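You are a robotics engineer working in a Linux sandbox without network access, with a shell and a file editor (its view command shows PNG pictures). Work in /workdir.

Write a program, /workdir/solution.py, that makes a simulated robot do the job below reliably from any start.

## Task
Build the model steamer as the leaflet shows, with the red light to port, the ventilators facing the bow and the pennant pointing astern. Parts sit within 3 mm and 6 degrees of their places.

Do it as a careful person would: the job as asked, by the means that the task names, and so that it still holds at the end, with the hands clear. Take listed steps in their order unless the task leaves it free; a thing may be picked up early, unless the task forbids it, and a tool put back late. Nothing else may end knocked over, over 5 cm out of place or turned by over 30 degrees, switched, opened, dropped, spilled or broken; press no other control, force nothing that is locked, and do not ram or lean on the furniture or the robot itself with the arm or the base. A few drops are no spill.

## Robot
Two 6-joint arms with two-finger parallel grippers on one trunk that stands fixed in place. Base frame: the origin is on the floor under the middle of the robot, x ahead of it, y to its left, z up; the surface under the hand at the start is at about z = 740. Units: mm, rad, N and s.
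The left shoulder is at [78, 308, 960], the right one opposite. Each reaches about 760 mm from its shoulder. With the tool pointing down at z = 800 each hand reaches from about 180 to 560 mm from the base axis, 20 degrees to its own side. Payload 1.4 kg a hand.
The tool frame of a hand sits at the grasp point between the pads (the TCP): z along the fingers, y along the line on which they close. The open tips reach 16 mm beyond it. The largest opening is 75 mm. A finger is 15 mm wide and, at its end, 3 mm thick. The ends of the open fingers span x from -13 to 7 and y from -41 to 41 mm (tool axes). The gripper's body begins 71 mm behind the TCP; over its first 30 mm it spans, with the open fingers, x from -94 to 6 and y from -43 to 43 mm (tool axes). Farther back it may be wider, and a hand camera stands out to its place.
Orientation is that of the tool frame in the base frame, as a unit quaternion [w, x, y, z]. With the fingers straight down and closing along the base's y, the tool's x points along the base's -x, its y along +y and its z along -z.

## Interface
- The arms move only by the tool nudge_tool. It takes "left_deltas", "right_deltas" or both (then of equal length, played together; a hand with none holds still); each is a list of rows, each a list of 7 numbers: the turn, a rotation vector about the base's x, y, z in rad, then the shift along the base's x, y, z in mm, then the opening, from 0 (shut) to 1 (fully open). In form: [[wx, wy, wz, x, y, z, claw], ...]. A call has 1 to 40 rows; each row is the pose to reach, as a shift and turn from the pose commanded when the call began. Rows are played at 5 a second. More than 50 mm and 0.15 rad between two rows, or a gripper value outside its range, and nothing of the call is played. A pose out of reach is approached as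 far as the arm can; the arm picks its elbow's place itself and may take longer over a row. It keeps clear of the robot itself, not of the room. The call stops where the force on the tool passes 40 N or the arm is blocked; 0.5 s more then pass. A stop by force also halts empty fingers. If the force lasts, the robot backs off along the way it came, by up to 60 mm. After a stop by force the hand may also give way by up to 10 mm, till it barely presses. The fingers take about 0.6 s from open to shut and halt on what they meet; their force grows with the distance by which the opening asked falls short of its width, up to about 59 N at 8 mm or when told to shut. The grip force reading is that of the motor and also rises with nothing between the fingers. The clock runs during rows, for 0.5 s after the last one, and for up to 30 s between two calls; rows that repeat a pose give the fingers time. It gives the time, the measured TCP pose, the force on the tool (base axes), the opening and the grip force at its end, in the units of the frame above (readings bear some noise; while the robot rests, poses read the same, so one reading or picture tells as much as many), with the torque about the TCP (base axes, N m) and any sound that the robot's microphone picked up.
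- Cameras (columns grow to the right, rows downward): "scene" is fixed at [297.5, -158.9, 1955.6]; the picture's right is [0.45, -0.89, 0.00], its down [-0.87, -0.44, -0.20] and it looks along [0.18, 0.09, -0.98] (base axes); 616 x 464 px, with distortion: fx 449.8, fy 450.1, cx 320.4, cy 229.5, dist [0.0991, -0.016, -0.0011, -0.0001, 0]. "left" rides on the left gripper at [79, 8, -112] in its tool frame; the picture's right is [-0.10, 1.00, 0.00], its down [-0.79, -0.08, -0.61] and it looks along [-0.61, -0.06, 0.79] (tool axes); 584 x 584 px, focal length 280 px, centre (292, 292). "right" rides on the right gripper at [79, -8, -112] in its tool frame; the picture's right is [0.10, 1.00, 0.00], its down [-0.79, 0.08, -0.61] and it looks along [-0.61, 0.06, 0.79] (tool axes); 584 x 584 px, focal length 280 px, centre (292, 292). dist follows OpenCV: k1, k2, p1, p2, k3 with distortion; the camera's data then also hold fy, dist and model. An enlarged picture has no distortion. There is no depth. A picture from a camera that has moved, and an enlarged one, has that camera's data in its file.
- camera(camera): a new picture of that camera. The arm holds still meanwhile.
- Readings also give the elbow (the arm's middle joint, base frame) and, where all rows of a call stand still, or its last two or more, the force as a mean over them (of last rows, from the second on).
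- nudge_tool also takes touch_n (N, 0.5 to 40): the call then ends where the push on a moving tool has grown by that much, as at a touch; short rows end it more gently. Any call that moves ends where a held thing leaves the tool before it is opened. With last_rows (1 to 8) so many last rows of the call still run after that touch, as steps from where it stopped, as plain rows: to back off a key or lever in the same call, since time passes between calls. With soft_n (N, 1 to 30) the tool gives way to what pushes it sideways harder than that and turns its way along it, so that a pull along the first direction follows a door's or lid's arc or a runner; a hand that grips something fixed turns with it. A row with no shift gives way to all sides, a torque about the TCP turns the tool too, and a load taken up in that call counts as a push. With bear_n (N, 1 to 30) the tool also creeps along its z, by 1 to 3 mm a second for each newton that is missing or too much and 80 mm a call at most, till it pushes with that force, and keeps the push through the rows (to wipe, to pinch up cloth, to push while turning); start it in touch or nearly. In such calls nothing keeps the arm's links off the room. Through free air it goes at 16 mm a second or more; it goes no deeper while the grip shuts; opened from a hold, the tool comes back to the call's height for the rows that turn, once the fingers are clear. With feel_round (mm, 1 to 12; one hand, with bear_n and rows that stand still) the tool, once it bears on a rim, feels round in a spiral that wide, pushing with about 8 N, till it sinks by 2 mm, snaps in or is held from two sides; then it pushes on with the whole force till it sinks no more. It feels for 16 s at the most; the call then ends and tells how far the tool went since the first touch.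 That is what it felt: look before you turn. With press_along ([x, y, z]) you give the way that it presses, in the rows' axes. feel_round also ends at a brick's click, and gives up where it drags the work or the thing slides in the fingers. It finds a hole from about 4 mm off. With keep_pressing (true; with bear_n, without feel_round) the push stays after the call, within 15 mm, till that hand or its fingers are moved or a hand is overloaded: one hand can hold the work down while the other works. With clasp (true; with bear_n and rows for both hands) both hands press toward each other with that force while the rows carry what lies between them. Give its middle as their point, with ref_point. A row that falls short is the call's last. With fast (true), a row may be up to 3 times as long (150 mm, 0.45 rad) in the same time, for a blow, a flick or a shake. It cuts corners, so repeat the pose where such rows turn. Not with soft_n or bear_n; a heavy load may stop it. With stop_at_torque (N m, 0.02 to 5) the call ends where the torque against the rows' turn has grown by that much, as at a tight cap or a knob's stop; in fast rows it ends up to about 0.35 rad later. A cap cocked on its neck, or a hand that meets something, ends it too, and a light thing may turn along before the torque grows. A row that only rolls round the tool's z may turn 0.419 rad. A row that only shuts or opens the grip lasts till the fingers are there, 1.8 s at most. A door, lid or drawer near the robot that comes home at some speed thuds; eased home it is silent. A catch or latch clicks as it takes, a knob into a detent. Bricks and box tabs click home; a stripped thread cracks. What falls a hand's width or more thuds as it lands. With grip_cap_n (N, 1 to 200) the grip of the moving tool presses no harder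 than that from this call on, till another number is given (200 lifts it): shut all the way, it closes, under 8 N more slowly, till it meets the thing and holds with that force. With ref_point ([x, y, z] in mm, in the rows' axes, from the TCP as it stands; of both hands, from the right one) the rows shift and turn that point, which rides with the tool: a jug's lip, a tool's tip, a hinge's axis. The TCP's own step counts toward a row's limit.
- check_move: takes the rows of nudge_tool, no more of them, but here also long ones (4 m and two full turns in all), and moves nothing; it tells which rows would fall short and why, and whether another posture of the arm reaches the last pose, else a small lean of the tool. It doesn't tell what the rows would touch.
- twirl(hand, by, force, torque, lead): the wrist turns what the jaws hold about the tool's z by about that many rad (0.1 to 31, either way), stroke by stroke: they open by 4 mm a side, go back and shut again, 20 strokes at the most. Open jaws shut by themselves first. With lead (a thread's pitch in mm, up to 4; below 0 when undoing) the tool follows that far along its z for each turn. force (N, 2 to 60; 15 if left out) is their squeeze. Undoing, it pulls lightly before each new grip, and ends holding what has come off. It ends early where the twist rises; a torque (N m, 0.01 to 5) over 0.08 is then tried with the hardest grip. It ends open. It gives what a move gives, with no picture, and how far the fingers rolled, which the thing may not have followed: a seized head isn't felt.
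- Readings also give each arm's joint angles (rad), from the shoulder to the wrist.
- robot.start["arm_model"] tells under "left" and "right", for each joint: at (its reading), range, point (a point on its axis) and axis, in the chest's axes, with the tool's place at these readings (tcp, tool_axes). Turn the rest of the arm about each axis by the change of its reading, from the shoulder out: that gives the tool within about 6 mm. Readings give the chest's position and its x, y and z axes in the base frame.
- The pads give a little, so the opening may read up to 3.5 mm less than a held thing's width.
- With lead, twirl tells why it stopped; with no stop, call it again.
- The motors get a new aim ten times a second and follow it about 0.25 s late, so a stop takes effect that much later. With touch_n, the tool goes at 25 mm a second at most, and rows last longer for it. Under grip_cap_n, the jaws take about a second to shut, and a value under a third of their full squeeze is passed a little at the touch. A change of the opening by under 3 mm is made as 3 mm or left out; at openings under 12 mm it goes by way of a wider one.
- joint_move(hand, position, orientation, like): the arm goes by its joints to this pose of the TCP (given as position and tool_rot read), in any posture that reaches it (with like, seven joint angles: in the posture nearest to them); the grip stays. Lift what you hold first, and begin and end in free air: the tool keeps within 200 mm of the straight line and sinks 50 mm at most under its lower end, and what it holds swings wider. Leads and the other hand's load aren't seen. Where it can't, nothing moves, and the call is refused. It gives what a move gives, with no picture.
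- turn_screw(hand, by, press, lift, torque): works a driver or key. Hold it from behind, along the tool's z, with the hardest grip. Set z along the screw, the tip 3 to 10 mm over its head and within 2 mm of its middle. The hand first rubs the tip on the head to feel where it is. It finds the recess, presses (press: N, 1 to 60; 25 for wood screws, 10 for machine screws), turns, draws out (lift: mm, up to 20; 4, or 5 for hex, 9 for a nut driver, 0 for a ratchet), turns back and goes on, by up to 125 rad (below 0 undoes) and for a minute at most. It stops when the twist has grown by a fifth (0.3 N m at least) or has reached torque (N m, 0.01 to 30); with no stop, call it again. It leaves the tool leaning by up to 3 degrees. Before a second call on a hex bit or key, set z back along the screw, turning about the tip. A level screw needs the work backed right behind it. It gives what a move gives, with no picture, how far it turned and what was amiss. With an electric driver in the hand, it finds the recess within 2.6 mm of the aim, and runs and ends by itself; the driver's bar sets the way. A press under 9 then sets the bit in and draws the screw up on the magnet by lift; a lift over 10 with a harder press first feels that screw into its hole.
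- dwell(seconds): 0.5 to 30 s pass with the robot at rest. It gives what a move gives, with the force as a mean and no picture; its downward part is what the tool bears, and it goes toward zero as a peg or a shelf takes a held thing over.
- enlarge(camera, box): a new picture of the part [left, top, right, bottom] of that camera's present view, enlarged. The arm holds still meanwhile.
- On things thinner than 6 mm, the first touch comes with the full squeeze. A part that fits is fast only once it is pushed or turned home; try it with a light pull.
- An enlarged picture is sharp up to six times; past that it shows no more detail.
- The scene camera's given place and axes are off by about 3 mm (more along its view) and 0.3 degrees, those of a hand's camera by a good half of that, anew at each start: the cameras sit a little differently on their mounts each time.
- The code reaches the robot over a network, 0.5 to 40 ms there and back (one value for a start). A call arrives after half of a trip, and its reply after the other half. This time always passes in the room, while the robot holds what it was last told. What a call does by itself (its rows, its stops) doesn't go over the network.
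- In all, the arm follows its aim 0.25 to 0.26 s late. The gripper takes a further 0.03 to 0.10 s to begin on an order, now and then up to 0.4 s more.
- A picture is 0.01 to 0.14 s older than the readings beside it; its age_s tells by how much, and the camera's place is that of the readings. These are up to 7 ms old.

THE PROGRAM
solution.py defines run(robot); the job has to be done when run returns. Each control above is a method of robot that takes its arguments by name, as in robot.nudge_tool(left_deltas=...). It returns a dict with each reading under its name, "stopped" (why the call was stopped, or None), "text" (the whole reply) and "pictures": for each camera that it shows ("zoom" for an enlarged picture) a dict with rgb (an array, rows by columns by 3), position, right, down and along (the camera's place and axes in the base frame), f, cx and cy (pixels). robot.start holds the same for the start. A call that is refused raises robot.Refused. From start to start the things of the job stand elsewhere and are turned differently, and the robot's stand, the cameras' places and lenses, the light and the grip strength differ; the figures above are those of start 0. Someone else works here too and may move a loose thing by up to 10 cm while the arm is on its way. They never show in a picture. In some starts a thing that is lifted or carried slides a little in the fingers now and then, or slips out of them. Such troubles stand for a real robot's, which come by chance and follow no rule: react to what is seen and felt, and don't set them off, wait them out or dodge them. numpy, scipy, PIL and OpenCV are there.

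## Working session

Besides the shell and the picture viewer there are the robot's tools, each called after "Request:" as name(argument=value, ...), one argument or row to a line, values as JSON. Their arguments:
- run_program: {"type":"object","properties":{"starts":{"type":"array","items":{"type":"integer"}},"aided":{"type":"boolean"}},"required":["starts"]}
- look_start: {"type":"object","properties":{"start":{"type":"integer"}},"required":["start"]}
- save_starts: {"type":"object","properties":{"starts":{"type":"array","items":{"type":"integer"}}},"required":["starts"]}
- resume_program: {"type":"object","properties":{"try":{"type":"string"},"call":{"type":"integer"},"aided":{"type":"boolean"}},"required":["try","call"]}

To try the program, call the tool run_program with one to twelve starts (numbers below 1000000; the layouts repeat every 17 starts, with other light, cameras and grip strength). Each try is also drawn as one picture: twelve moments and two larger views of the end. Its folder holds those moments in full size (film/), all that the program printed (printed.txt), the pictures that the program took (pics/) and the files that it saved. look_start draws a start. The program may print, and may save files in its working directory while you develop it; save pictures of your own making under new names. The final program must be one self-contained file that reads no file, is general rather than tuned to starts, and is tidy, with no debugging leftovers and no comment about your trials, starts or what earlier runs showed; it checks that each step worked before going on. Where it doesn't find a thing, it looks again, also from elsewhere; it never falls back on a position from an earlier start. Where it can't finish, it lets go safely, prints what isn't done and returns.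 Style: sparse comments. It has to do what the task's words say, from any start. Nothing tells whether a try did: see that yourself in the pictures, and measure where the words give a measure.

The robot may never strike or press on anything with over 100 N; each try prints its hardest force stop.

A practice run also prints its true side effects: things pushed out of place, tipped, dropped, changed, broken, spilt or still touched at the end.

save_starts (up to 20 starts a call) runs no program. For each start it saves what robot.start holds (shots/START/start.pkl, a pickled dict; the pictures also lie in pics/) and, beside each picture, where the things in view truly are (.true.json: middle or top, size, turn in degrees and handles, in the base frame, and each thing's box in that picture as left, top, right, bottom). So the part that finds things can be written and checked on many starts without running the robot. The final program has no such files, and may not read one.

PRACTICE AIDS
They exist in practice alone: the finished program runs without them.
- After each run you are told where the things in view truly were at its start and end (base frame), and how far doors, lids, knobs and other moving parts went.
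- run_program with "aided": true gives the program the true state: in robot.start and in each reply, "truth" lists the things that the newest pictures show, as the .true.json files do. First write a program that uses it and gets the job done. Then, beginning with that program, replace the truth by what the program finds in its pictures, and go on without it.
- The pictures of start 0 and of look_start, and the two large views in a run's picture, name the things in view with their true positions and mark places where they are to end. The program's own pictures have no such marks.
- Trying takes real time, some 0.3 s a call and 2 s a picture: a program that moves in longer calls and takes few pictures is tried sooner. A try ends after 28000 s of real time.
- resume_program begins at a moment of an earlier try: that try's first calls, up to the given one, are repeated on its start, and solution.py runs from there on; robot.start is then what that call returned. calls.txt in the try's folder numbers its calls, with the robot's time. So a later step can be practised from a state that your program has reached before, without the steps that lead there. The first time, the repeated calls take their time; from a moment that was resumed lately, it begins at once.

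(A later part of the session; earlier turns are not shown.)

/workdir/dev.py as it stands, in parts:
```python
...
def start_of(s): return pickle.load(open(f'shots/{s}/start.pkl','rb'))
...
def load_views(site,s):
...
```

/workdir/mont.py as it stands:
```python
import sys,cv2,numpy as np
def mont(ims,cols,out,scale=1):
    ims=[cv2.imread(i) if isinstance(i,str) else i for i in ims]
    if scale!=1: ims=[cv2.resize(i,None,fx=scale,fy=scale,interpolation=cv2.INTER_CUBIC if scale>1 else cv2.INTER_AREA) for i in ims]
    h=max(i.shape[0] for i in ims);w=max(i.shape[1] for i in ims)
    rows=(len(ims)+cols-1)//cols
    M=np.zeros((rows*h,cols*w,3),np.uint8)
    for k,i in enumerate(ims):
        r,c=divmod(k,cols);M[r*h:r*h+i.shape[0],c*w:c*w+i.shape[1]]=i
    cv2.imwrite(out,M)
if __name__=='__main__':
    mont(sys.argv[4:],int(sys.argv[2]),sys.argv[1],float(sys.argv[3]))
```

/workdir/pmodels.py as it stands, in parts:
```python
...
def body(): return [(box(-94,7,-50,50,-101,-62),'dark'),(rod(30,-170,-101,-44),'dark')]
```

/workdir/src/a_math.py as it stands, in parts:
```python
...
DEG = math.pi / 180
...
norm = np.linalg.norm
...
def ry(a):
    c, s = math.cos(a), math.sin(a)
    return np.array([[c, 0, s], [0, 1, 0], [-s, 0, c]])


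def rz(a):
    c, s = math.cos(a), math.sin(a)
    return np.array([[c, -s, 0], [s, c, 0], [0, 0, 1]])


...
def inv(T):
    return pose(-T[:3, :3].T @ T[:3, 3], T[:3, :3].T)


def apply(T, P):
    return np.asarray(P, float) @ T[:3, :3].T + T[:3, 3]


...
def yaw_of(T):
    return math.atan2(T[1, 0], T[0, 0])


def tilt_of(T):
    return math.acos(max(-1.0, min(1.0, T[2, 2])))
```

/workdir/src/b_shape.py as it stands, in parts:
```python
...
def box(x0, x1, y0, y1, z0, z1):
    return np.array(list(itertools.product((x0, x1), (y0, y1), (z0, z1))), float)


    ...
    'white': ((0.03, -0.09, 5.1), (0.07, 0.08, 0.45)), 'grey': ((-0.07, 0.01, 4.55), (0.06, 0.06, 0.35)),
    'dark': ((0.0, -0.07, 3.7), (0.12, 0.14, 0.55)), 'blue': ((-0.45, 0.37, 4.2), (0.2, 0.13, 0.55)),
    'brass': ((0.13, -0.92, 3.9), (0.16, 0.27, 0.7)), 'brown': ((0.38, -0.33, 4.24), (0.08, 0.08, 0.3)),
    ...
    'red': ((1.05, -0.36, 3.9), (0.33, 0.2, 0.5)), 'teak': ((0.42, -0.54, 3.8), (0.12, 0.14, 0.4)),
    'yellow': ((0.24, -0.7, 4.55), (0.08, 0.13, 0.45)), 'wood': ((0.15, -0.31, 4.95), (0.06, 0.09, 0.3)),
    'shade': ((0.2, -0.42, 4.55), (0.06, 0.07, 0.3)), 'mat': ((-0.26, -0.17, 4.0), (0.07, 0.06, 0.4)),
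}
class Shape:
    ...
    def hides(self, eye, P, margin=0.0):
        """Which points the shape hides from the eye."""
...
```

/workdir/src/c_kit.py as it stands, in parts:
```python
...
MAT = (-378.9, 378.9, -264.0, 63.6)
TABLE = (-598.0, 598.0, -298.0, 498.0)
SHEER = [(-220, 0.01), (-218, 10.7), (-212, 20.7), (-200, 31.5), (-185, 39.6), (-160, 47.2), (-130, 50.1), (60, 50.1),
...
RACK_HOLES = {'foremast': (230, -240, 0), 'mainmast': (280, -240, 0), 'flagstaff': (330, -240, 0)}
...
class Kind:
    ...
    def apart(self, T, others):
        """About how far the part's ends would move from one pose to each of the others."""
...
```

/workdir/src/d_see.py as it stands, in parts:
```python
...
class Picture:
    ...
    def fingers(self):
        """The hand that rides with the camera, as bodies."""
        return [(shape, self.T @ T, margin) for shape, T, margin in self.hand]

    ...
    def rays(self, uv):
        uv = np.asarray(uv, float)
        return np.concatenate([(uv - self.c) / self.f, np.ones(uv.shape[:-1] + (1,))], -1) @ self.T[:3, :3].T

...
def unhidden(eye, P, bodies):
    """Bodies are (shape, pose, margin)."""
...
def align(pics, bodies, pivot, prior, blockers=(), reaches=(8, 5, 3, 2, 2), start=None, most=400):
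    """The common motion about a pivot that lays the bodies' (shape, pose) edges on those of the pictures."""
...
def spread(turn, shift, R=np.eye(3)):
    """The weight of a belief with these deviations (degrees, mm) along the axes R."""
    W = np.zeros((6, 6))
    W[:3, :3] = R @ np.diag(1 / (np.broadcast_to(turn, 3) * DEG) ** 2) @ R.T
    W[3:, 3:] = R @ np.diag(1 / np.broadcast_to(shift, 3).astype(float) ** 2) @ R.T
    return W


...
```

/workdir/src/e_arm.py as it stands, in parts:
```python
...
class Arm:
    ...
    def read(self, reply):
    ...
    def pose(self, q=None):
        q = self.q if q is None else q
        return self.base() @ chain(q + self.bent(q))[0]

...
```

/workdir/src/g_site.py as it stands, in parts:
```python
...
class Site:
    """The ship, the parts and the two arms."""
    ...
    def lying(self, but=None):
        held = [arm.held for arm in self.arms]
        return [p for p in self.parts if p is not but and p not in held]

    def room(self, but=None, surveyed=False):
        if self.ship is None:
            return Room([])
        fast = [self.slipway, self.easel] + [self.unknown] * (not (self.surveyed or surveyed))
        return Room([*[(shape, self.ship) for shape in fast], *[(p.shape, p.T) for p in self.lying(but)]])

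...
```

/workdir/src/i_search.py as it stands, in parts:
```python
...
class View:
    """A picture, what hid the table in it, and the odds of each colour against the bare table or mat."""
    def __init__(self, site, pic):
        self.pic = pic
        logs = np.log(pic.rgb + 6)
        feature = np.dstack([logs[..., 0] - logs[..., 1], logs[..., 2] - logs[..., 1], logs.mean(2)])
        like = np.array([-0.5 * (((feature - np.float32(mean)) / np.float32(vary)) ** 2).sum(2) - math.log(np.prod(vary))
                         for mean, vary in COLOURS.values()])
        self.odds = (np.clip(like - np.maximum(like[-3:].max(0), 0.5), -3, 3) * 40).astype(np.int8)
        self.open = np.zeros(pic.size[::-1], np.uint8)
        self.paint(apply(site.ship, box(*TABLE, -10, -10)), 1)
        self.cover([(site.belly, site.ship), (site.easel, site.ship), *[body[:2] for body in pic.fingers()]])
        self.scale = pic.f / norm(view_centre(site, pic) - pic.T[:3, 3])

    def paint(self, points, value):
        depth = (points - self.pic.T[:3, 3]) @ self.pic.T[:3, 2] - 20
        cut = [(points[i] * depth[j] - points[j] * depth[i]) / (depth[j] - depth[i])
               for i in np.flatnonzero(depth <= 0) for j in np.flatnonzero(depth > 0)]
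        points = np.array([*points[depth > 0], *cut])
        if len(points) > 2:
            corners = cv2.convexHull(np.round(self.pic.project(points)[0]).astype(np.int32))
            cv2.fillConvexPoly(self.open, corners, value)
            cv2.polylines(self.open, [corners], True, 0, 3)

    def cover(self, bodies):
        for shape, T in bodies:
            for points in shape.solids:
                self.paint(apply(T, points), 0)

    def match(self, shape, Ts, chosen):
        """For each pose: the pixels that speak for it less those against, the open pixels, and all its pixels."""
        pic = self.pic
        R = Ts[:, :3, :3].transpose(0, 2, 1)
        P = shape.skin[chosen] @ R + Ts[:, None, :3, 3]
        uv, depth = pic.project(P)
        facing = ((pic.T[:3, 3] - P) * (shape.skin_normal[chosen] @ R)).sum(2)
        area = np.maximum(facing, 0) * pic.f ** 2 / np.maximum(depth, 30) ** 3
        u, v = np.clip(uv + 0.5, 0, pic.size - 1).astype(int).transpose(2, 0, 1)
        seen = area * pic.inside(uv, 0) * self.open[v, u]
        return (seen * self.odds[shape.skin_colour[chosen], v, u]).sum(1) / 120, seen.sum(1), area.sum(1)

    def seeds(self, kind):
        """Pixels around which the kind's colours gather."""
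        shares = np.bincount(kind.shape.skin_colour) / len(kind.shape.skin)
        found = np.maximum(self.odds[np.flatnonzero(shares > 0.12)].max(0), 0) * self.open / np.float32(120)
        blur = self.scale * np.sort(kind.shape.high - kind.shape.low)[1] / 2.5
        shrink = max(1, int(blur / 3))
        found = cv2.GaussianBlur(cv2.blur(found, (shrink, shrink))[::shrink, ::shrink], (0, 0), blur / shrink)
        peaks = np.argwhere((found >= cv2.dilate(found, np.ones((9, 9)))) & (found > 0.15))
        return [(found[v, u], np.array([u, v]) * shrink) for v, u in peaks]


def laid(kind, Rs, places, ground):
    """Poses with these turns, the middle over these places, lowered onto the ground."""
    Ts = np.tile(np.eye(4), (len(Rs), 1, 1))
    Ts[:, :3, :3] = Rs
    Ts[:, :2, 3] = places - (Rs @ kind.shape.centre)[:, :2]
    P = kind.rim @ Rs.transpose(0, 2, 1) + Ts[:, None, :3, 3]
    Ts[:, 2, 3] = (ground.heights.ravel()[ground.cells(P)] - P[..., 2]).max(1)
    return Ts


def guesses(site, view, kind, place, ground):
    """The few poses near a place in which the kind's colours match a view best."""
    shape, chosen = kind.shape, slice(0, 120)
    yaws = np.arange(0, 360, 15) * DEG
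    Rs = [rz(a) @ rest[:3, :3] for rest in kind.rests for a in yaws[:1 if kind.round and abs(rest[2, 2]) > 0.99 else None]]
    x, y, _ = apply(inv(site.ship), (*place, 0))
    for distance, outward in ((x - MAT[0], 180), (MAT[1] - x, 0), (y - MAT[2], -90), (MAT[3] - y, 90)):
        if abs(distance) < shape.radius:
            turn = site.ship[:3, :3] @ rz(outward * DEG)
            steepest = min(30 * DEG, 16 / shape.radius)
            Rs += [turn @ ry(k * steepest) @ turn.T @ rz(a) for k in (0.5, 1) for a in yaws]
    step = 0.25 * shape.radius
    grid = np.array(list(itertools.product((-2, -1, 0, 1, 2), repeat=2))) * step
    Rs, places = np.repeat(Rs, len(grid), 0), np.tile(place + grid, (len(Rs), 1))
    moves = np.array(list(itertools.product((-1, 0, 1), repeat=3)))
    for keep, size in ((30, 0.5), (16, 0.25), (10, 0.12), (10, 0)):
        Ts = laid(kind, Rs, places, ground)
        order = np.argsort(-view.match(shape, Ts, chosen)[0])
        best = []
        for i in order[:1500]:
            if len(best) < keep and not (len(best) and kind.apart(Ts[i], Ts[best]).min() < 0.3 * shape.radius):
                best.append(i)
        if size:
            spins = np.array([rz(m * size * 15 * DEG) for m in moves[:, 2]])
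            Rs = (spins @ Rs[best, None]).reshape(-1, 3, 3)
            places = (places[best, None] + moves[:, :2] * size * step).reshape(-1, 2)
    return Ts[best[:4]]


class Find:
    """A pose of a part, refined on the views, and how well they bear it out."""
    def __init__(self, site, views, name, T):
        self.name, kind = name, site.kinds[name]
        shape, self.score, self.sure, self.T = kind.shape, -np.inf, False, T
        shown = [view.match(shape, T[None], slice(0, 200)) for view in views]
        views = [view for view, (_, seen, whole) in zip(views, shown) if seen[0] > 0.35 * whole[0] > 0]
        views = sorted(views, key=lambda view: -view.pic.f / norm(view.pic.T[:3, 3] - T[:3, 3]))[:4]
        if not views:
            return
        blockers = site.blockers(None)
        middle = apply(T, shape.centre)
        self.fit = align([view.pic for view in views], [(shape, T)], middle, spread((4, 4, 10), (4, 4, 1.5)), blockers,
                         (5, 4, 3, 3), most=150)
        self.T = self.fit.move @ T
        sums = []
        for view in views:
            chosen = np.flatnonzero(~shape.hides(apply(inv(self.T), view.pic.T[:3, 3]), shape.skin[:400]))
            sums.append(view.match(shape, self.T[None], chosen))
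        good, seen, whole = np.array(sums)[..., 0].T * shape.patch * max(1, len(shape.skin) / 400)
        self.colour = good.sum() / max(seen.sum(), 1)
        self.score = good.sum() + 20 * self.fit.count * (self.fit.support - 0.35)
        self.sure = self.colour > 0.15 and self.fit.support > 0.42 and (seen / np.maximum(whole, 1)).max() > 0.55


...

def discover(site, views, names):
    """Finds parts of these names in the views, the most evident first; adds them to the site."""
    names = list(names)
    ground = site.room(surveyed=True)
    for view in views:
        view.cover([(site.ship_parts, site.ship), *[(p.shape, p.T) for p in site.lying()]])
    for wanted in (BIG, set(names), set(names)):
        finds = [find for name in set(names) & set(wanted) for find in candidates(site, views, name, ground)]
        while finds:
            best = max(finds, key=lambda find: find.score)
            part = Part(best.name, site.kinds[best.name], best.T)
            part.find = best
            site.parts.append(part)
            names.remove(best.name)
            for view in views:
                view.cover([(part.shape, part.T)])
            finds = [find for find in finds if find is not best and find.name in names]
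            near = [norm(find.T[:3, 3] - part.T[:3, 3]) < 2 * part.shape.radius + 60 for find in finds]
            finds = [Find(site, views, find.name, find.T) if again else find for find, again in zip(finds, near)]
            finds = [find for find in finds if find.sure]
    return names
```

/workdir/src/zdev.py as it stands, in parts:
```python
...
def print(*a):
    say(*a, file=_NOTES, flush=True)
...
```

View /workdir/v/a.png

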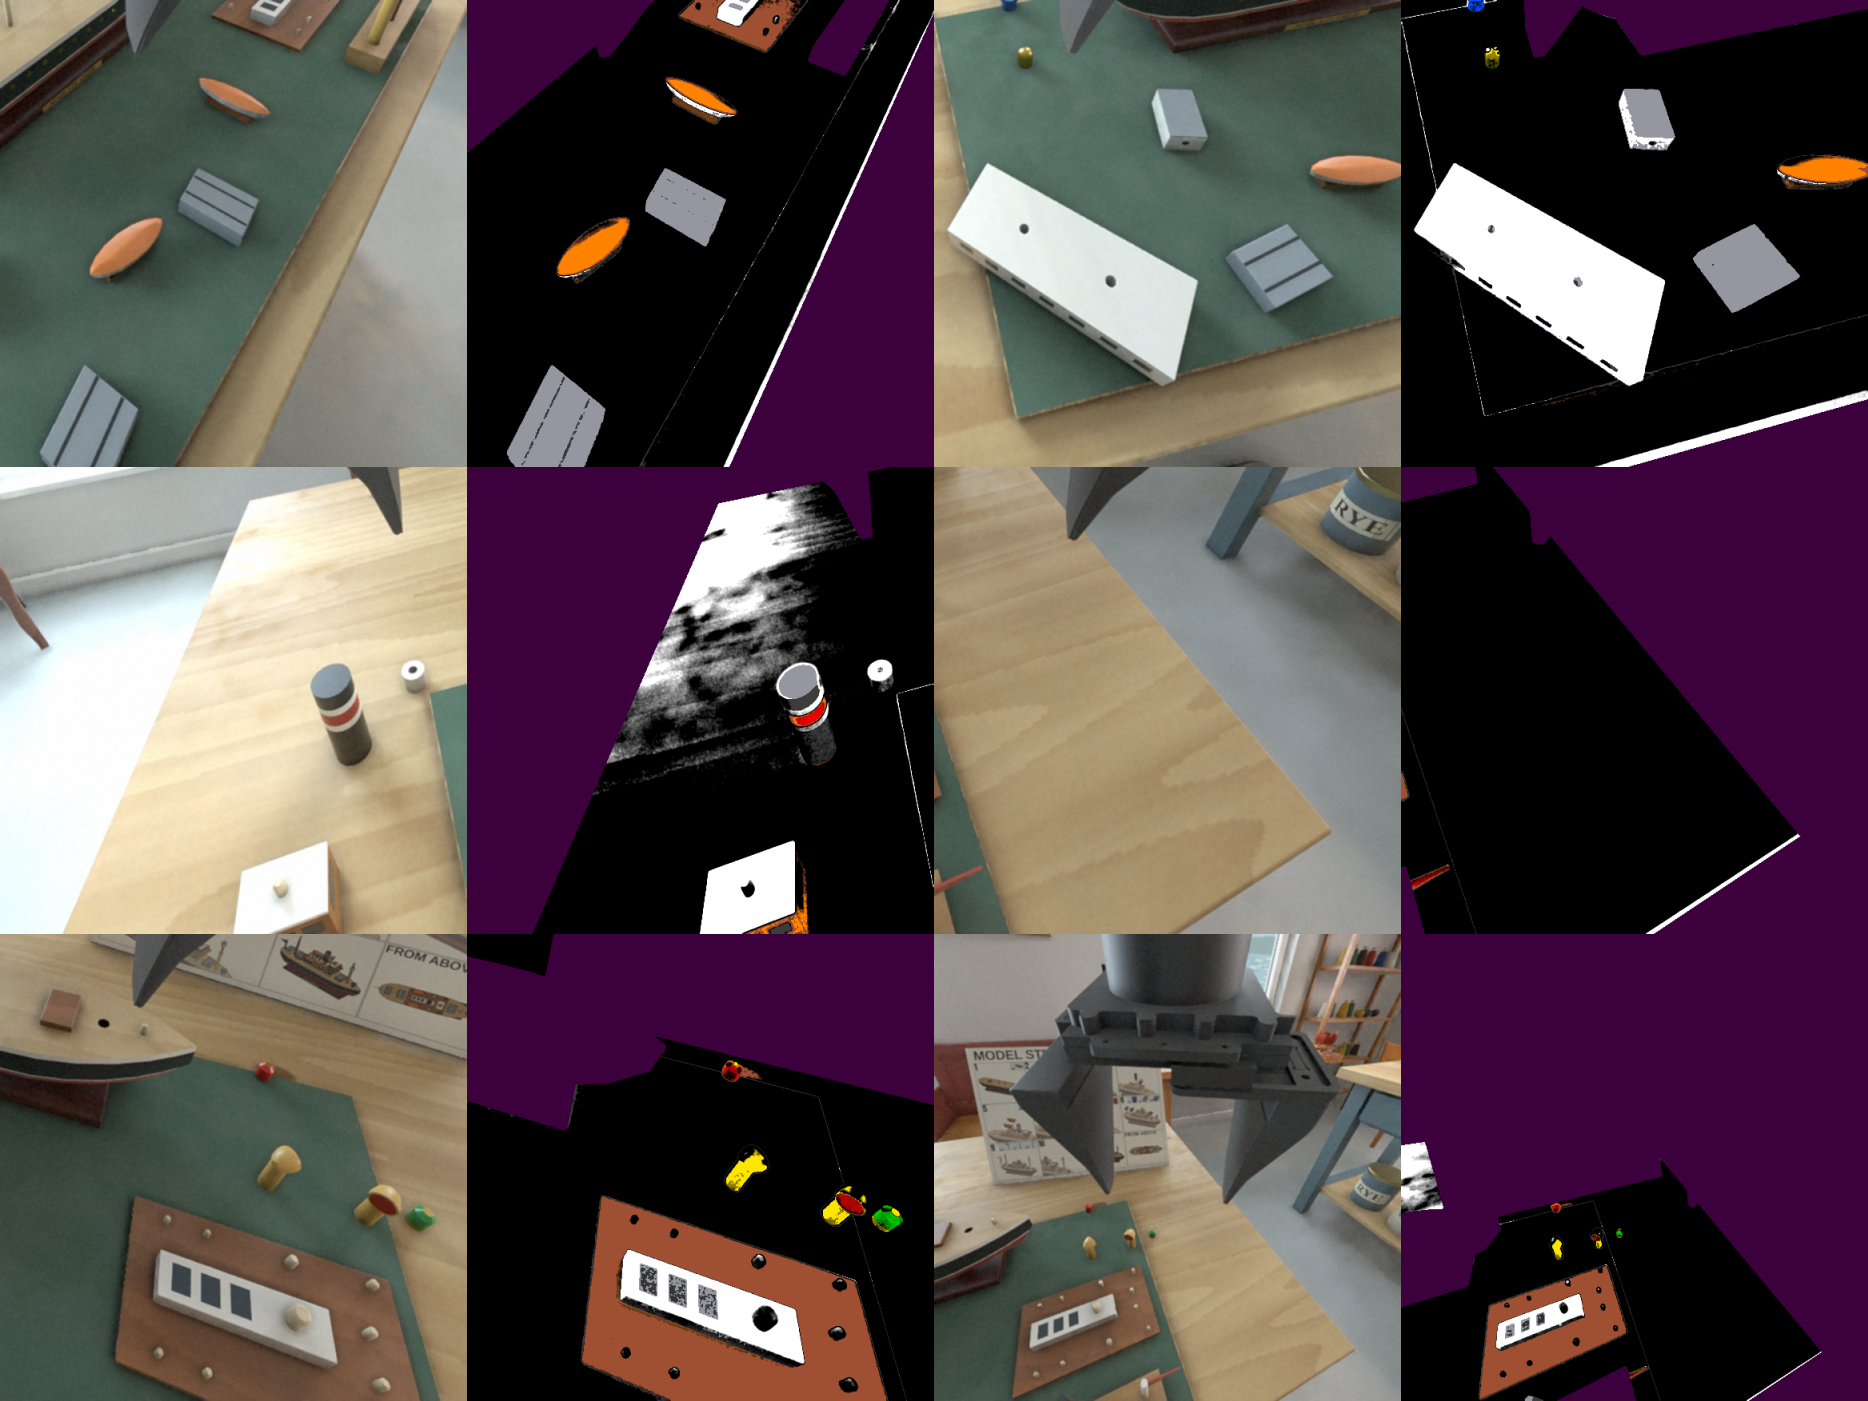

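```bash
cd /workdir && python3 - <<'EOF'
s=open('src/b_shape.py').read()
s=s.replace("'yellow': ((0.24, -0.7, 4.55), (0.08, 0.13, 0.45)), 'wood': ((0.15, -0.31, 4.95), (0.06, 0.09, 0.3)),\n    'shade': ((0.2, -0.42, 4.55), (0.06, 0.07, 0.3)), 'mat': ((-0.26, -0.17, 4.0), (0.07, 0.06, 0.4)),",
"'yellow': ((0.24, -0.66, 4.6), (0.08, 0.14, 0.45)), 'wood': ((0.15, -0.31, 4.95), (0.06, 0.08, 0.3)),\n    'shade': ((0.2, -0.39, 4.55), (0.06, 0.07, 0.3)), 'glare': ((0.06, -0.19, 5.42), (0.05, 0.06, 0.13)),\n    'mat': ((-0.26, -0.17, 4.0), (0.07, 0.06, 0.4)),")
s=s.replace("'dark': ((0.0, -0.07, 3.7), (0.12, 0.14, 0.55))","'dark': ((0.02, -0.1, 3.7), (0.11, 0.15, 0.55))")
open('src/b_shape.py','w').write(s)
s=open('src/c_kit.py').read()
s=s.replace("TABLE = (-598.0, 598.0, -298.0, 498.0)","TABLE = (-596.0, 596.0, -291.0, 496.0)")
open('src/c_kit.py','w').write(s)
s=open('src/i_search.py').read()
s=s.replace("like[-3:]","like[-4:]")
s=s.replace('''        self.open = np.zeros(pic.size[::-1], np.uint8)
        self.paint(apply(site.ship, box(*TABLE, -10, -10)), 1)
        self.cover([(site.belly, site.ship), (site.easel, site.ship), *[body[:2] for body in pic.fingers()]])
''','''        self.open = np.ones(pic.size[::-1], np.uint8)
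        self.paint(apply(site.ship, box(*TABLE, -10, -10)), 2)
        self.cover([(site.belly, site.ship), (site.easel, site.ship), (site.ship_parts, site.ship)], 1)
        self.cover([body[:2] for body in pic.fingers()])
''')
s=s.replace("cv2.polylines(self.open, [corners], True, 0, 3)","cv2.polylines(self.open, [corners], True, min(value, 1), 3)")
s=s.replace('''    def cover(self, bodies):
        for shape, T in bodies:
            for points in shape.solids:
                self.paint(apply(T, points), 0)''','''    def cover(self, bodies, value=0):
        for shape, T in bodies:
            for points in shape.solids:
                self.paint(apply(T, points), value)''')
s=s.replace("def match(self, shape, Ts, chosen):","def match(self, shape, Ts, chosen, least=1):")
s=s.replace("self.open[v, u]\n","(self.open[v, u] >= least)\n")
s=s.replace("* self.open / np.float32(120)","* (self.open == 2) / np.float32(120)")
s=s.replace('''        found = cv2.GaussianBlur(cv2.blur(found, (shrink, shrink))[::shrink, ::shrink], (0, 0), blur / shrink)
''','''        found = cv2.blur(found, (shrink, shrink))[::shrink, ::shrink]
        found = cv2.GaussianBlur(found, (0, 0), blur / shrink) - 0.7 * cv2.GaussianBlur(found, (0, 0), 3 * blur / shrink)
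''').replace("(found > 0.15)","(found > 0.08)")
s=s.replace("view.match(shape, Ts, chosen)[0])","view.match(shape, Ts, chosen, 2)[0])")
s=s.replace("view.cover([(site.ship_parts, site.ship), *[(p.shape, p.T) for p in site.lying()]])","view.cover([(p.shape, p.T) for p in site.lying()])")
s=s.replace('''            chosen = np.flatnonzero(~shape.hides(apply(inv(self.T), view.pic.T[:3, 3]), shape.skin[:400]))
            sums.append(view.match(shape, self.T[None], chosen))
''','''            eye, P = view.pic.T[:3, 3], apply(self.T, shape.skin[:400])
            own = np.flatnonzero(unhidden(eye, P, [(shape, self.T, 0.0)]))
            shown = own[unhidden(eye, P[own], blockers)]
            sums.append([*view.match(shape, self.T[None], shown)[:2], view.match(shape, self.T[None], own)[2]])
''')
open('src/i_search.py','w').write(s)
EOF
python3 t31.py 0
cat > t33.py <<'EOF'
from dev import *
site=Site(NS(start=start_of(0)))
s=int(sys.argv[1]);V,truth=load_views(site,s)
views=[View(site,p) for v in V if v['hand'] for p in v['pics']]
ground=site.room(surveyed=True)
for p in truth:
    if sys.argv[2:] and p.name not in sys.argv[2:]: continue
    f=Find(site,views,p.name,p.T)
    print(p.name,'TRUE',p.centre,'tilt',p.tilt,*( [f'col {f.colour:.2f} sup {f.fit.support:.2f} n {f.fit.count} sc {f.score:.0f}',f.sure] if f.score>-1e9 else []))
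    if not sys.argv[2:]: continue
    kind=p.kind
    seeds = [(strength * view.scale ** 0.5, view, uv) for view in views for strength, uv in view.seeds(kind)];tried=[]
    for st, view, uv in sorted(seeds, key=lambda seed: -seed[0]):
        place = ground.hit(view.pic.T[:3, 3], view.pic.rays(uv), min(kind.shape.high - kind.shape.low) / 2)[:2]
        if len(tried) < 6 and all(norm(place - other) > 0.6 * kind.shape.radius + 5 for other in tried):
            tried.append(place);print('  seed',round(st,2),place,views.index(view))
            if norm(place-p.centre[:2])<2*kind.shape.radius:
              for T in guesses(site,view,kind,place,ground):
                f=Find(site,views,p.name,T)
                print('     ',apply(T,kind.shape.centre)-p.centre,round(tilt_of(T)/DEG),round(yaw_of(T)/DEG),round(yaw_of(p.T)/DEG),*( [f'col {f.colour:.2f} sup {f.fit.support:.2f} n {f.fit.count} sc {f.score:.0f}',f.sure] if f.score>-1e9 else []))
EOF
python3 t33.py 0
```

```text
saloon 4 64; boat deck 4 26; funnel 3 84; wheelhouse 5 84; lifeboat 3 48; ventilator 9 56; binnacle 3 118; green light 3 80; red light 3 80; capstan 3 115; stern cabin 4 64; hatch cover 4 72; flagstaff 9 34; mainmast 2 28; foremast 2 28; lamp 3 172; 
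START 0 missing ['boat deck', 'funnel', 'ventilator', 'red light', 'mainmast'] 3+25s
  saloon       col 0.97 sup 0.90 sc  54469  [1.24 0.45 1.02] yaw -0 tilt 0/0
  hatch cover  col 0.97 sup 0.67 sc  25205  [ 1.21 -0.15 -1.92] yaw -0 tilt 179/0 <<<<
  hatch cover  col 0.98 sup 0.92 sc  22817  [ 0.78 -0.34 -0.92] yaw -0 tilt 0/0
  stern cabin  col 0.96 sup 0.70 sc  18665  [ 1.39 -0.39 -1.87] yaw 0 tilt 1/0
  wheelhouse   col 0.64 sup 0.54 sc  13156  [-0.12 -0.13  1.3 ] yaw 0 tilt 1/0
  lifeboat     col 0.83 sup 0.79 sc  11332  [ 0.28 -0.28 -0.09] yaw 1 tilt 0/0
  lifeboat     col 0.68 sup 0.68 sc  10598  [ 1.32 -0.47 -1.42] yaw -0 tilt 3/0
  green light  col 0.53 sup 0.77 sc   4228  [-0.67 -0.23  0.8 ] yaw 0 tilt 1/0
  ventilator   col 0.28 sup 0.72 sc   4123  [-0.37  0.13  0.58] yaw -1 tilt 2/0
  capstan      col 0.77 sup 0.85 sc   3898  [0.18 0.02 0.01] yaw 0 tilt 1/0
  flagstaff    col 0.40 sup 0.84 sc   3027  [ 339.21 -428.71  789.85] tilt 1
  binnacle     col 0.42 sup 0.49 sc   1843  [-0.06  0.31 -0.44] yaw 0 tilt 4/0
  foremast     col 0.37 sup 0.65 sc   1396  [0.06 0.69 0.63] yaw 0 tilt 1/0
  lamp         col 0.55 sup 0.80 sc   3487  [662.9  306.16 748.55] tilt 2
saloon TRUE [383.56 245.43 764.  ] tilt 0 col 0.97 sup 0.90 n 242 sc 54482 True
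boat deck TRUE [ 439.49 -361.58  768.  ] tilt 0 col 0.87 sup 0.80 n 599 sc 138766 True
wheelhouse TRUE [538.58 386.41 759.  ] tilt 0 col 0.64 sup 0.54 n 361 sc 13135 True
stern cabin TRUE [465.55 115.42 761.  ] tilt 0 col 0.94 sup 0.68 n 383 sc 18087 True
funnel TRUE [625.57 356.4  774.  ] tilt 0 col 0.30 sup 0.76 n 459 sc 6497 True
binnacle TRUE [560.56 218.41 760.  ] tilt 0 col 0.40 sup 0.51 n 142 sc 1640 True
capstan TRUE [640.56 212.4  759.  ] tilt 0 col 0.76 sup 0.83 n 138 sc 3528 True
red light TRUE [ 639.49 -381.6   759.  ] tilt 0 col 0.27 sup 0.83 n 201 sc 2449 True
ventilator TRUE [ 533.49 -375.59  772.  ] tilt 0 col 0.47 sup 0.78 n 334 sc 5848 True
lifeboat TRUE [395.54  17.43 761.  ] tilt 0 col 0.66 sup 0.67 n 405 sc 10463 True
hatch cover TRUE [352.55 109.43 758.  ] tilt 0 col 0.95 sup 0.62 n 507 sc 25197 True
green light TRUE [ 544.48 -485.59  749.  ] tilt 0 col 0.56 sup 0.75 n 295 sc 4052 True
ventilator TRUE [ 530.48 -443.59  772.  ] tilt 0 col 0.27 sup 0.71 n 324 sc 4071 True
lifeboat TRUE [ 407.52 -159.57  761.  ] tilt 0 col 0.83 sup 0.79 n 451 sc 11334 True
hatch cover TRUE [367.53 -58.57 758.  ] tilt 0 col 0.98 sup 0.92 n 524 sc 22494 True
foremast TRUE [ 339.5  -311.57  826.  ] tilt 0 col 0.36 sup 0.65 n 143 sc 1426 True
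```

```bash
cd /workdir && python3 t33.py 0 "boat deck" funnel ventilator "red light" | cut -c1-150
```

```text
boat deck TRUE [ 439.49 -361.58  768.  ] tilt 0 col 0.87 sup 0.80 n 599 sc 138766 True
  seed 0.71 [ 401.7 -367.3] 12
      [-6.63  0.51 -4.61] 150 -95 -90 col 0.39 sup 0.18 n 209 sc 78173 False
      [-3.64 28.43 -4.61] 150 -99 -90 col 0.29 sup 0.13 n 223 sc 60241 False
      [-25.33   3.75   9.98] 150 -116 -90 col 0.20 sup 0.11 n 243 sc 42296 False
      [-19.1    3.5   -3.89] 168 -112 -90 col 0.37 sup 0.15 n 262 sc 67379 False
  seed 0.63 [367.75 228.89] 4
  seed 0.53 [527.51 389.  ] 8
  seed 0.39 [460.49 130.89] 7
  seed 0.29 [887.25   4.21] 17
  seed 0.25 [ 740.43 -109.8 ] 19
funnel TRUE [625.57 356.4  774.  ] tilt 0 col 0.30 sup 0.76 n 459 sc 6497 True
  seed 0.9 [421.5  296.66] 5
  seed 0.76 [330.01 207.88] 4
  seed 0.76 [551.73 380.45] 8
  seed 0.75 [ 439.77 -357.72] 16
  seed 0.73 [ 441.54 -309.86] 12
  seed 0.72 [ 726.81 -153.89] 19
red light TRUE [ 639.49 -381.6   759.  ] tilt 0 col 0.27 sup 0.83 n 201 sc 2449 True
  seed 0.72 [562.18 217.06] 7
  seed 0.67 [ 530.65 -443.95] 12
  seed 0.67 [ 536.41 -377.09] 12
  seed 0.46 [646.45 364.24] 8
  seed 0.46 [ 652.67 -381.44] 19
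      [ 10.66   0.16 -12.58] 90 -178 -72 col 0.12 sup 0.28 n 105 sc 29 False
      [ 10.31  -1.28 -12.58] 90 -4 -72 col 0.13 sup 0.32 n 107 sc 134 False
      [ 12.47   0.87 -12.58] 90 -169 -72 col 0.09 sup 0.25 n 122 sc -88 False
      [ 12.47  -2.   -12.58] 90 150 -72 col 0.02 sup 0.43 n 163 sc 298 False
  seed 0.31 [ 550.73 -490.08] 18
ventilator TRUE [ 533.49 -375.59  772.  ] tilt 0 col 0.47 sup 0.78 n 334 sc 5848 True
  seed 0.9 [ 542.63 -375.88] 19
      [  7.69   6.2  -14.78] 88 44 -53 col -0.57 sup 0.16 n 258 sc -3281 False
      [  6.24   5.51 -13.03] 82 51 -53 col -0.53 sup 0.16 n 298 sc -3194 False
      [  8.44   7.65 -14.78] 88 36 -53 col -0.12 sup 0.08 n 312 sc -2475 False
      [  0.43  -7.55 -14.67] 86 -158 -53 col -0.42 sup 0.09 n 303 sc -3306 False
  seed 0.53 [ 532.08 -444.36] 12
  seed 0.33 [565.45 215.93] 7
  seed 0.23 [530.97 365.94] 8
  seed 0.19 [ 355.11 -562.71] 0
  seed 0.17 [ 550.62 -490.49] 18
ventilator TRUE [ 530.48 -443.59  772.  ] tilt 0 col 0.27 sup 0.71 n 324 sc 4071 True
  seed 0.9 [ 542.63 -375.88] 19
  seed 0.53 [ 532.08 -444.36] 12
      [ 0.14 -0.02 -0.02] 0 159 147 col 0.27 sup 0.63 n 339 sc 3564 True
      [-0.61 -0.02 -0.02] 0 141 147 col 0.27 sup 0.71 n 324 sc 4069 True
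      [-4.21  2.13  0.83] 15 102 147 col -0.09 sup 0.31 n 352 sc -919 False
      [-2.    1.37 -0.02] 0 -178 147 col 0.13 sup 0.39 n 337 sc 1103 False
  seed 0.33 [565.45 215.93] 7
  seed 0.23 [530.97 365.94] 8
  seed 0.19 [ 355.11 -562.71] 0
  seed 0.17 [ 550.62 -490.49] 18
```

```bash
cd /workdir && python3 - <<'EOF'
s=open('src/i_search.py').read()
a=s.index("    def seeds(self");b=s.index("def laid(")
s=s[:a]+'''    def seeds(self, kind):
        """Pixels around which the kind's colours gather, and how strongly."""
        shape = kind.shape
        shares = np.bincount(shape.skin_colour, 1.2 + shape.skin_normal[:, 2])
        shares = shares / shares.sum()
        blur = self.scale * np.sort(shape.high - shape.low)[1:].mean() / 3.5
        shrink = max(1, int(blur / 2.5))
        found = 0
        for colour in np.flatnonzero(shares > 0.04):
            dense = cv2.blur(np.maximum(self.odds[colour], 0) * (self.open == 2) / np.float32(120), (shrink, shrink))
            near, far = (cv2.GaussianBlur(dense[::shrink, ::shrink], (0, 0), k * blur / shrink) for k in (1, 3))
            found = found + np.sqrt(shares[colour] * np.clip(near - 0.7 * far, 0, shares[colour]))
        peaks = np.argwhere((found >= cv2.dilate(found, np.ones((9, 9)))) & (found > 0.22))
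        return [(found[v, u], np.array([u, v]) * shrink) for v, u in peaks]


def best_views(views, shape, T, count):
    """The views that show most of a body, each from another place."""
    seen = [view.match(shape, T[None], slice(0, 200))[1:] for view in views]
    chosen = []
    for i in np.argsort([-part[0] ** 2 / max(whole[0], 1e-6) for part, whole in seen]):
        fresh = all(view.pic.f != views[i].pic.f or norm(view.pic.T - views[i].pic.T) > 5 for view in chosen)
        if fresh and len(chosen) < count and seen[i][0][0] > 0.4 * seen[i][1][0] > 0:
            chosen.append(views[i])
    return chosen


'''+s[b:]
a=s.index("def guesses(");b=s.index("def discover(")
s=s[:a]+'''def guesses(site, views, kind, place, ray, ground):
    """For each way of lying, the poses near a line of sight in which the kind's colours match the views best."""
    shape, yaws = kind.shape, [rz(a * DEG) for a in range(0, 360, 15)]
    groups = [[R @ rest[:3, :3] for R in yaws[:1 if kind.round and abs(rest[2, 2]) > 0.99 else None]] for rest in kind.rests]
    x, y, _ = apply(inv(site.ship), place)
    for distance, outward in ((x - MAT[0], 180), (MAT[1] - x, 0), (y - MAT[2], -90), (MAT[3] - y, 90)):
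        if abs(distance) < shape.radius:
            turn = site.ship[:3, :3] @ rz(outward * DEG)
            steepest = min(30 * DEG, 16 / shape.radius)
            groups += [[turn @ ry(k * steepest) @ turn.T @ R for R in groups[0]] for k in (0.5, 1)]
    views = best_views(views, shape, pose(place - shape.centre), 2)
    step, found = 0.22 * shape.radius, []
    grid = np.array(list(itertools.product((-2, -1, 0, 1, 2), repeat=2))) * step
    moves = np.array(list(itertools.product((-1, 0, 1), repeat=3)))
    for Rs in groups if views else []:
        height = apply(laid(kind, np.array(Rs[:1]), place[:2], ground)[0], shape.centre)[2]
        middle = place + ray * (height - place[2]) / ray[2]
        Rs, places = np.repeat(Rs, len(grid), 0), np.tile(middle[:2] + grid, (len(Rs), 1))
        for size, keep, samples in ((0.5, 6, 60), (0.3, 4, 150), (0.15, 3, 150), (0, 2, 250)):
            Ts = laid(kind, Rs, places, ground)
            scores = sum(view.match(shape, Ts, slice(0, samples))[0] for view in views)
            best = []
            for i in np.argsort(-scores)[:150]:
                if len(best) < keep and not (best and kind.apart(Ts[i], Ts[best]).min() < 0.4 * shape.radius):
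                    best.append(i)
            spins = np.array([rz(m * size * 15 * DEG) for m in moves[:, 2]])
            Rs, places = (spins @ Rs[best, None]).reshape(-1, 3, 3), (places[best, None] + moves[:, :2] * size * step).reshape(-1, 2)
        found += [(scores[i] + 1e9 * (not found), Ts[i]) for i in best]
    return [T for score, T in sorted(found, key=lambda guess: -guess[0])[:7] if score > 0]


class Find:
    """A pose of a part, refined on the views, and how well they bear it out."""

    def __init__(self, site, views, name, T):
        shape = site.kinds[name].shape
        self.name, self.score, self.sure, self.T = name, -np.inf, False, T
        views, blockers = best_views(views, shape, T, 3), site.blockers(None)
        if not views:
            return
        middle = apply(T, shape.centre)
        self.T = align([view.pic for view in views], [(shape, T)], middle, spread((4, 4, 10), (4, 4, 1.5)), blockers,
                       (6, 4, 3), most=150).move @ T
        sums = []
        for view in views:
            fit = align([view.pic], [(shape, self.T)], middle, spread(0.3, 0.7), blockers, (3, 2.5), most=150)
            eye, T = view.pic.T[:3, 3], fit.move @ self.T
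            own = np.flatnonzero(unhidden(eye, apply(T, shape.skin[:400]), [(shape, T, 0.0)]))
            shown = own[unhidden(eye, apply(T, shape.skin[own]), blockers)]
            areas = np.r_[view.match(shape, T[None], shown)[:2]], view.match(shape, T[None], own)[2]
            sums.append([*np.r_[areas] * shape.patch * max(1, len(shape.skin) / 400), fit.count * fit.support, fit.count])
        good, seen, whole, hits, count = np.array(sums).T
        self.colour, self.support = good.sum() / max(seen.sum(), 1), hits.sum() / max(count.sum(), 1)
        self.score = (good.sum() + 0.3 * seen.sum()) * self.support * (1.15 if tilt_of(self.T) < 0.6 else 1)
        self.sure = self.colour > 0.1 and self.support > 0.45 and (seen / np.maximum(whole, 1)).max() > 0.55


def candidates(site, views, name, ground):
    kind = site.kinds[name]
    starts, tried = [], []
    if name in RACK_HOLES:
        starts += [site.ship @ pose(RACK_HOLES[name], rz(a * DEG)) for a in range(0, 360, 360 if kind.round else 45)]
    seeds = [(strength * view.scale ** 0.15, view, uv) for view in views for strength, uv in view.seeds(kind)]
    for _, view, uv in sorted(seeds, key=lambda seed: -seed[0]):
        ray = view.pic.rays(uv)
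        place = ground.hit(view.pic.T[:3, 3], ray, min(kind.shape.centre[2], 20))
        if len(tried) < 4 and all(norm(place - other) > 0.7 * kind.shape.radius + 5 for other in tried):
            tried.append(place)
            starts += guesses(site, views, kind, place, ray, ground)
    return [find for find in (Find(site, views, name, T) for T in starts) if find.sure]


'''+s[b:]
open('src/i_search.py','w').write(s)
EOF
sed -i 's/f\.fit\.support/f.support/g; s/ n {f.fit.count}//g' t31.py t33.py
python3 - <<'EOF'
s=open('/workdir/t33.py').read()
s=s.replace("view.scale ** 0.5","view.scale ** 0.15").replace("min(kind.shape.high - kind.shape.low) / 2)[:2]","min(kind.shape.centre[2],20))").replace("norm(place-p.centre[:2])","norm(place-p.centre)").replace("guesses(site,view,kind,place,ground)","guesses(site,views,kind,place,view.pic.rays(uv),ground)")
open('/workdir/t33.py','w').write(s)
EOF
python3 t31.py 0
```

```text
saloon 4 64; boat deck 4 26; funnel 3 84; wheelhouse 5 84; lifeboat 3 48; ventilator 9 56; binnacle 3 118; green light 3 80; red light 3 80; capstan 3 115; stern cabin 4 64; hatch cover 4 72; flagstaff 9 34; mainmast 2 28; foremast 2 28; lamp 3 172; 
START 0 missing ['mainmast'] 3+18s
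  boat deck    col 0.87 sup 0.83 sc 164816  [ 0.26 -0.06 -0.15] yaw -0 tilt 0/0
  saloon       col 0.97 sup 0.90 sc  70175  [1.3  0.3  0.46] yaw -0 tilt 0/0
  hatch cover  col 0.97 sup 0.83 sc  24735  [ 1.26 -0.28 -1.97] yaw 0 tilt 1/0
  hatch cover  col 0.99 sup 0.94 sc  21754  [ 0.88 -0.32 -0.88] yaw -0 tilt 0/0
  stern cabin  col 0.96 sup 0.78 sc  15777  [ 1.5  -0.36 -2.06] yaw 1 tilt 1/0
  wheelhouse   col 0.67 sup 0.68 sc  12676  [-0.15 -0.25  1.68] yaw -0 tilt 1/0
  lifeboat     col 0.71 sup 0.80 sc   9692  [ 1.83 -0.42 -1.82] yaw 0 tilt 7/0
  lifeboat     col 0.86 sup 0.83 sc   9059  [ 0.34 -0.28 -0.12] yaw 1 tilt 0/0
  funnel       col 0.36 sup 0.82 sc   6759  [-1.15 -0.08  1.26] yaw 0 tilt 0/0
  ventilator   col 0.48 sup 0.72 sc   3597  [ 0.3  -0.56  0.13] yaw -1 tilt 0/0
  capstan      col 0.64 sup 0.87 sc   3050  [0.03 0.18 0.2 ] yaw 0 tilt 1/0
  ventilator   col 0.29 sup 0.68 sc   2591  [-0.34  0.13  0.3 ] yaw -1 tilt 2/0
  lamp         col 0.53 sup 0.74 sc   2278  [663.57 306.45 747.89] tilt 1
  green light  col 0.53 sup 0.78 sc   2179  [-0.69 -0.23  0.83] yaw 0 tilt 1/0
  flagstaff    col 0.40 sup 0.82 sc   1623  [ 339.23 -428.71  789.78] tilt 1
  binnacle     col 0.47 sup 0.51 sc   1266  [-0.34  0.16 -5.09] yaw 0 tilt 180/0 <<<<
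  red light    col 0.27 sup 0.81 sc    926  [ 0.27 -0.49 -0.45] yaw 0 tilt 2/0
  foremast     col 0.44 sup 0.63 sc    770  [ 0.16 -0.85  0.83] yaw 0 tilt 1/0
```

```bash
cd /workdir && export OMP_NUM_THREADS=1 OPENBLAS_NUM_THREADS=1; (python3 t31.py 1 2 3 4 5 6 7 8 > o1.txt &  python3 t31.py 9 10 11 12 13 14 15 16 > o2.txt; wait); cat o1.txt o2.txt | grep -v "^saloon" | grep -E "START|<<|sup 0.[0-5]"
```

```text
START 1 missing [] 4+16s
  ventilator   col 0.68 sup 0.56 sc   2775  [-0.55  0.14  0.29] yaw -10 tilt 1/0 <<<<
START 2 missing ['saloon', 'flagstaff'] 3+20s
  boat deck    col 0.53 sup 0.47 sc  53232  [-15.99   3.86  -3.93] yaw -6 tilt 169/0 <<<<
  ventilator   col 0.61 sup 0.54 sc   2507  [-0.2   0.24 -0.22] yaw -26 tilt 1/0 <<<<
START 3 missing ['ventilator'] 3+15s
  binnacle     col 0.48 sup 0.55 sc   1441  [-0.16  0.19 -5.24] yaw 0 tilt 175/0 <<<<
START 4 missing ['lamp'] 3+15s
  ventilator   col 0.65 sup 0.59 sc   4153  [ 1.95 -0.63 -1.91] yaw -12 tilt 1/0 <<<<
  binnacle     col 0.56 sup 0.60 sc   1698  [-0.07 -0.02 -5.46] yaw 0 tilt 177/0 <<<<
START 5 missing [] 3+17s
  flagstaff    col 0.23 sup 0.88 sc   1397  [-0.14 -0.32 -0.89] yaw 180 tilt 1/1 <<<<
START 6 missing ['ventilator', 'green light', 'mainmast'] 3+23s
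START 7 missing ['red light', 'foremast'] 3+21s
  ventilator   col 0.28 sup 0.57 sc   2277  [-0.14  0.08  0.94] yaw 2 tilt 1/0
  binnacle     col 0.47 sup 0.50 sc    995  [-0.46 -0.04 -3.67] yaw 0 tilt 174/0 <<<<
START 8 missing ['saloon', 'wheelhouse', 'ventilator', 'red light', 'foremast', 'lamp'] 3+23s
  boat deck    col 0.63 sup 0.50 sc  74874  [0.06 4.16 0.1 ] yaw -0 tilt 1/0 <<<<
START 9 missing [] 3+18s
  wheelhouse   col 0.43 sup 0.66 sc   5981  [ 2.02 -0.48 -3.66] yaw 0 tilt 1/0 <<<<
START 10 missing [] 3+17s
  ventilator   col 0.51 sup 0.60 sc    983  [-1.69 -0.54  0.84] yaw 113 tilt 7/0 <<<<
START 11 missing [] 3+16s
START 12 missing [] 3+15s
  hatch cover  col 0.90 sup 0.72 sc  20253  [0.62 4.96 3.17] yaw -1 tilt 26/26 <<<<
START 13 missing ['foremast'] 2+15s
  hatch cover  col 0.99 sup 0.90 sc  16982  [ 0.01 -0.26 -0.39] yaw 1 tilt 179/0 <<<<
START 14 missing ['foremast'] 3+20s
  hatch cover  col 0.97 sup 0.94 sc  19274  [ 0.22 -0.48 -0.7 ] yaw 0 tilt 179/0 <<<<
START 15 missing [] 4+20s
  binnacle     col 0.46 sup 0.67 sc   1076  [ 0.09  0.08 -5.85] yaw 0 tilt 179/0 <<<<
START 16 missing ['green light', 'mainmast'] 3+18s
```

```bash
cd /workdir && export OMP_NUM_THREADS=1 OPENBLAS_NUM_THREADS=1; (python3 t33.py 2 "boat deck" saloon | cut -c1-120 > o1.txt & python3 t33.py 8  | cut -c1-120 > o2.txt; wait); cat o1.txt o2.txt; python3 t31.py 8 >/dev/null
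```

```text
saloon TRUE [355.95 256.09 764.  ] tilt 0 col 0.20 sup 0.87 sc 34845 True
  seed 0.68 [380.62 125.48 763.17] 1
      [ 12.79 -85.73   0.05] 0 104 -90 col -0.22 sup 0.07 sc 640 False
      [   2.96 -108.97    0.05] 0 94 -90 col -0.31 sup 0.07 sc -122 False
      [ -4.94 -70.97  61.  ] 90 -162 -90 col -0.40 sup 0.09 sc -702 False
      [  3.84 -75.24   8.78] 11 95 -90 col 0.03 sup 0.13 sc 4463 False
  seed 0.65 [ 442.17 -201.65  763.75] 16
  seed 0.53 [958.03 457.03 753.56] 9
  seed 0.53 [461.44 -98.41 762.97] 14
  seed 0.44 [344.19 226.97 763.28] 3
      [-0.26 -4.72  0.05] 0 92 -90 col 0.24 sup 0.86 sc 41066 True
      [-29.76   0.64   0.05] 0 -110 -90 col -0.23 sup 0.07 sc 377 False
      [0.42 1.12 2.78] 6 91 -90 col 0.24 sup 0.87 sc 41387 True
      [ 0.65 -2.07 -0.05] 180 -95 -90 col 0.21 sup 0.49 sc 16299 True
      [2.28 2.9  8.95] 11 -102 -90 col 0.15 sup 0.14 sc 4995 False
      [-15.85  26.2   61.  ] 90 -167 -90 col 0.10 sup 0.10 sc 1760 False
      [-18.53  11.89  61.  ] 90 177 -90 col 0.18 sup 0.21 sc 4787 False
  seed 0.43 [716.63 391.45 753.39] 2
boat deck TRUE [ 452.28 -380.27  768.  ] tilt 0 col 0.70 sup 0.84 sc 104516 True
  seed 0.68 [ 456.04 -399.97  766.69] 15
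      [-4.44  2.35 -0.15] 0 -91 -83 col 0.54 sup 0.33 sc 31867 False
      [-3.34 -9.72 -0.15] 0 93 -83 col 0.28 sup 0.21 sc 12652 False
      [-9.03 -5.73 -4.61] 150 -92 -83 col 0.57 sup 0.21 sc 22305 False
      [-9.03 -1.35 -4.61] 150 -77 -83 col 0.40 sup 0.16 sc 13865 False
      [-17.03   6.4   -3.89] 168 -90 -83 col 0.53 sup 0.47 sc 53232 True
      [-6.06 23.95 -3.89] 168 105 -83 col 0.29 sup 0.25 sc 21241 False
      [ 5.6  -1.42 -3.47] 150 92 -83 col 0.41 sup 0.14 sc 13573 False
  seed 0.58 [ 400.64 -360.19  766.59] 11
      [-3.1   9.57 -0.15] 0 -91 -83 col 0.36 sup 0.15 sc 12547 False
      [ 0.19  0.8  -0.15] 0 95 -83 col 0.36 sup 0.49 sc 35876 True
      [-7.42 -5.02 -4.61] 150 -87 -83 col 0.50 sup 0.26 sc 25783 False
      [-11.81  16.92  -4.61] 150 -94 -83 col 0.42 sup 0.09 sc 9574 False
      [-10.11  -6.2   -3.89] 168 -85 -83 col 0.56 sup 0.21 sc 23016 False
      [-0.24 -6.2  -3.89] 168 97 -83 col 0.39 sup 0.25 sc 19820 False
      [-3.8   2.67  5.7 ] 9 -78 -83 col 0.70 sup 0.69 sc 86221 True
  seed 0.38 [461.12 350.57 767.13] 2
  seed 0.24 [319.91 257.02 767.47] 3
saloon TRUE [410.74 308.39 764.  ] tilt 0 col 0.71 sup 0.90 sc 87476 True
boat deck TRUE [ 489.4 -256.8  768. ] tilt 0 col 0.73 sup 0.82 sc 134519 True
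wheelhouse TRUE [480.96 401.23 769.  ] tilt 0 col 0.43 sup 0.69 sc 5587 True
stern cabin TRUE [495.69 288.19 761.  ] tilt 0 col 0.98 sup 0.86 sc 22710 True
funnel TRUE [597.11 465.95 774.  ] tilt 0 col 0.23 sup 0.78 sc 8195 True
binnacle TRUE [727.79 331.64 747.  ] tilt 90 col 0.23 sup 0.39 sc 352 False
capstan TRUE [541.5  209.08 759.  ] tilt 0 col 0.90 sup 0.82 sc 3756 True
red light TRUE [ 349.57 -181.46  746.  ] tilt 93
ventilator TRUE [ 617.46 -230.1   772.  ] tilt 0 col 0.64 sup 0.72 sc 4298 True
lifeboat TRUE [365.9 -45.5 761. ] tilt 0 col 0.71 sup 0.83 sc 15669 True
hatch cover TRUE [ 392.68 -138.57  758.  ] tilt 0 col 0.75 sup 0.81 sc 24896 True
green light TRUE [ 586.96 -440.03  749.  ] tilt 0 col 0.55 sup 0.72 sc 1560 True
ventilator TRUE [ 580.2  -338.01  772.  ] tilt 0 col 0.60 sup 0.67 sc 4217 True
lifeboat TRUE [ 488.73 -116.79  761.  ] tilt 0 col 0.79 sup 0.83 sc 11282 True
hatch cover TRUE [401.07  28.41 758.  ] tilt 0 col 0.97 sup 0.87 sc 22501 True
foremast TRUE [ 389.51 -206.56  826.  ] tilt 0 col 0.88 sup 0.65 sc 8756 True
```

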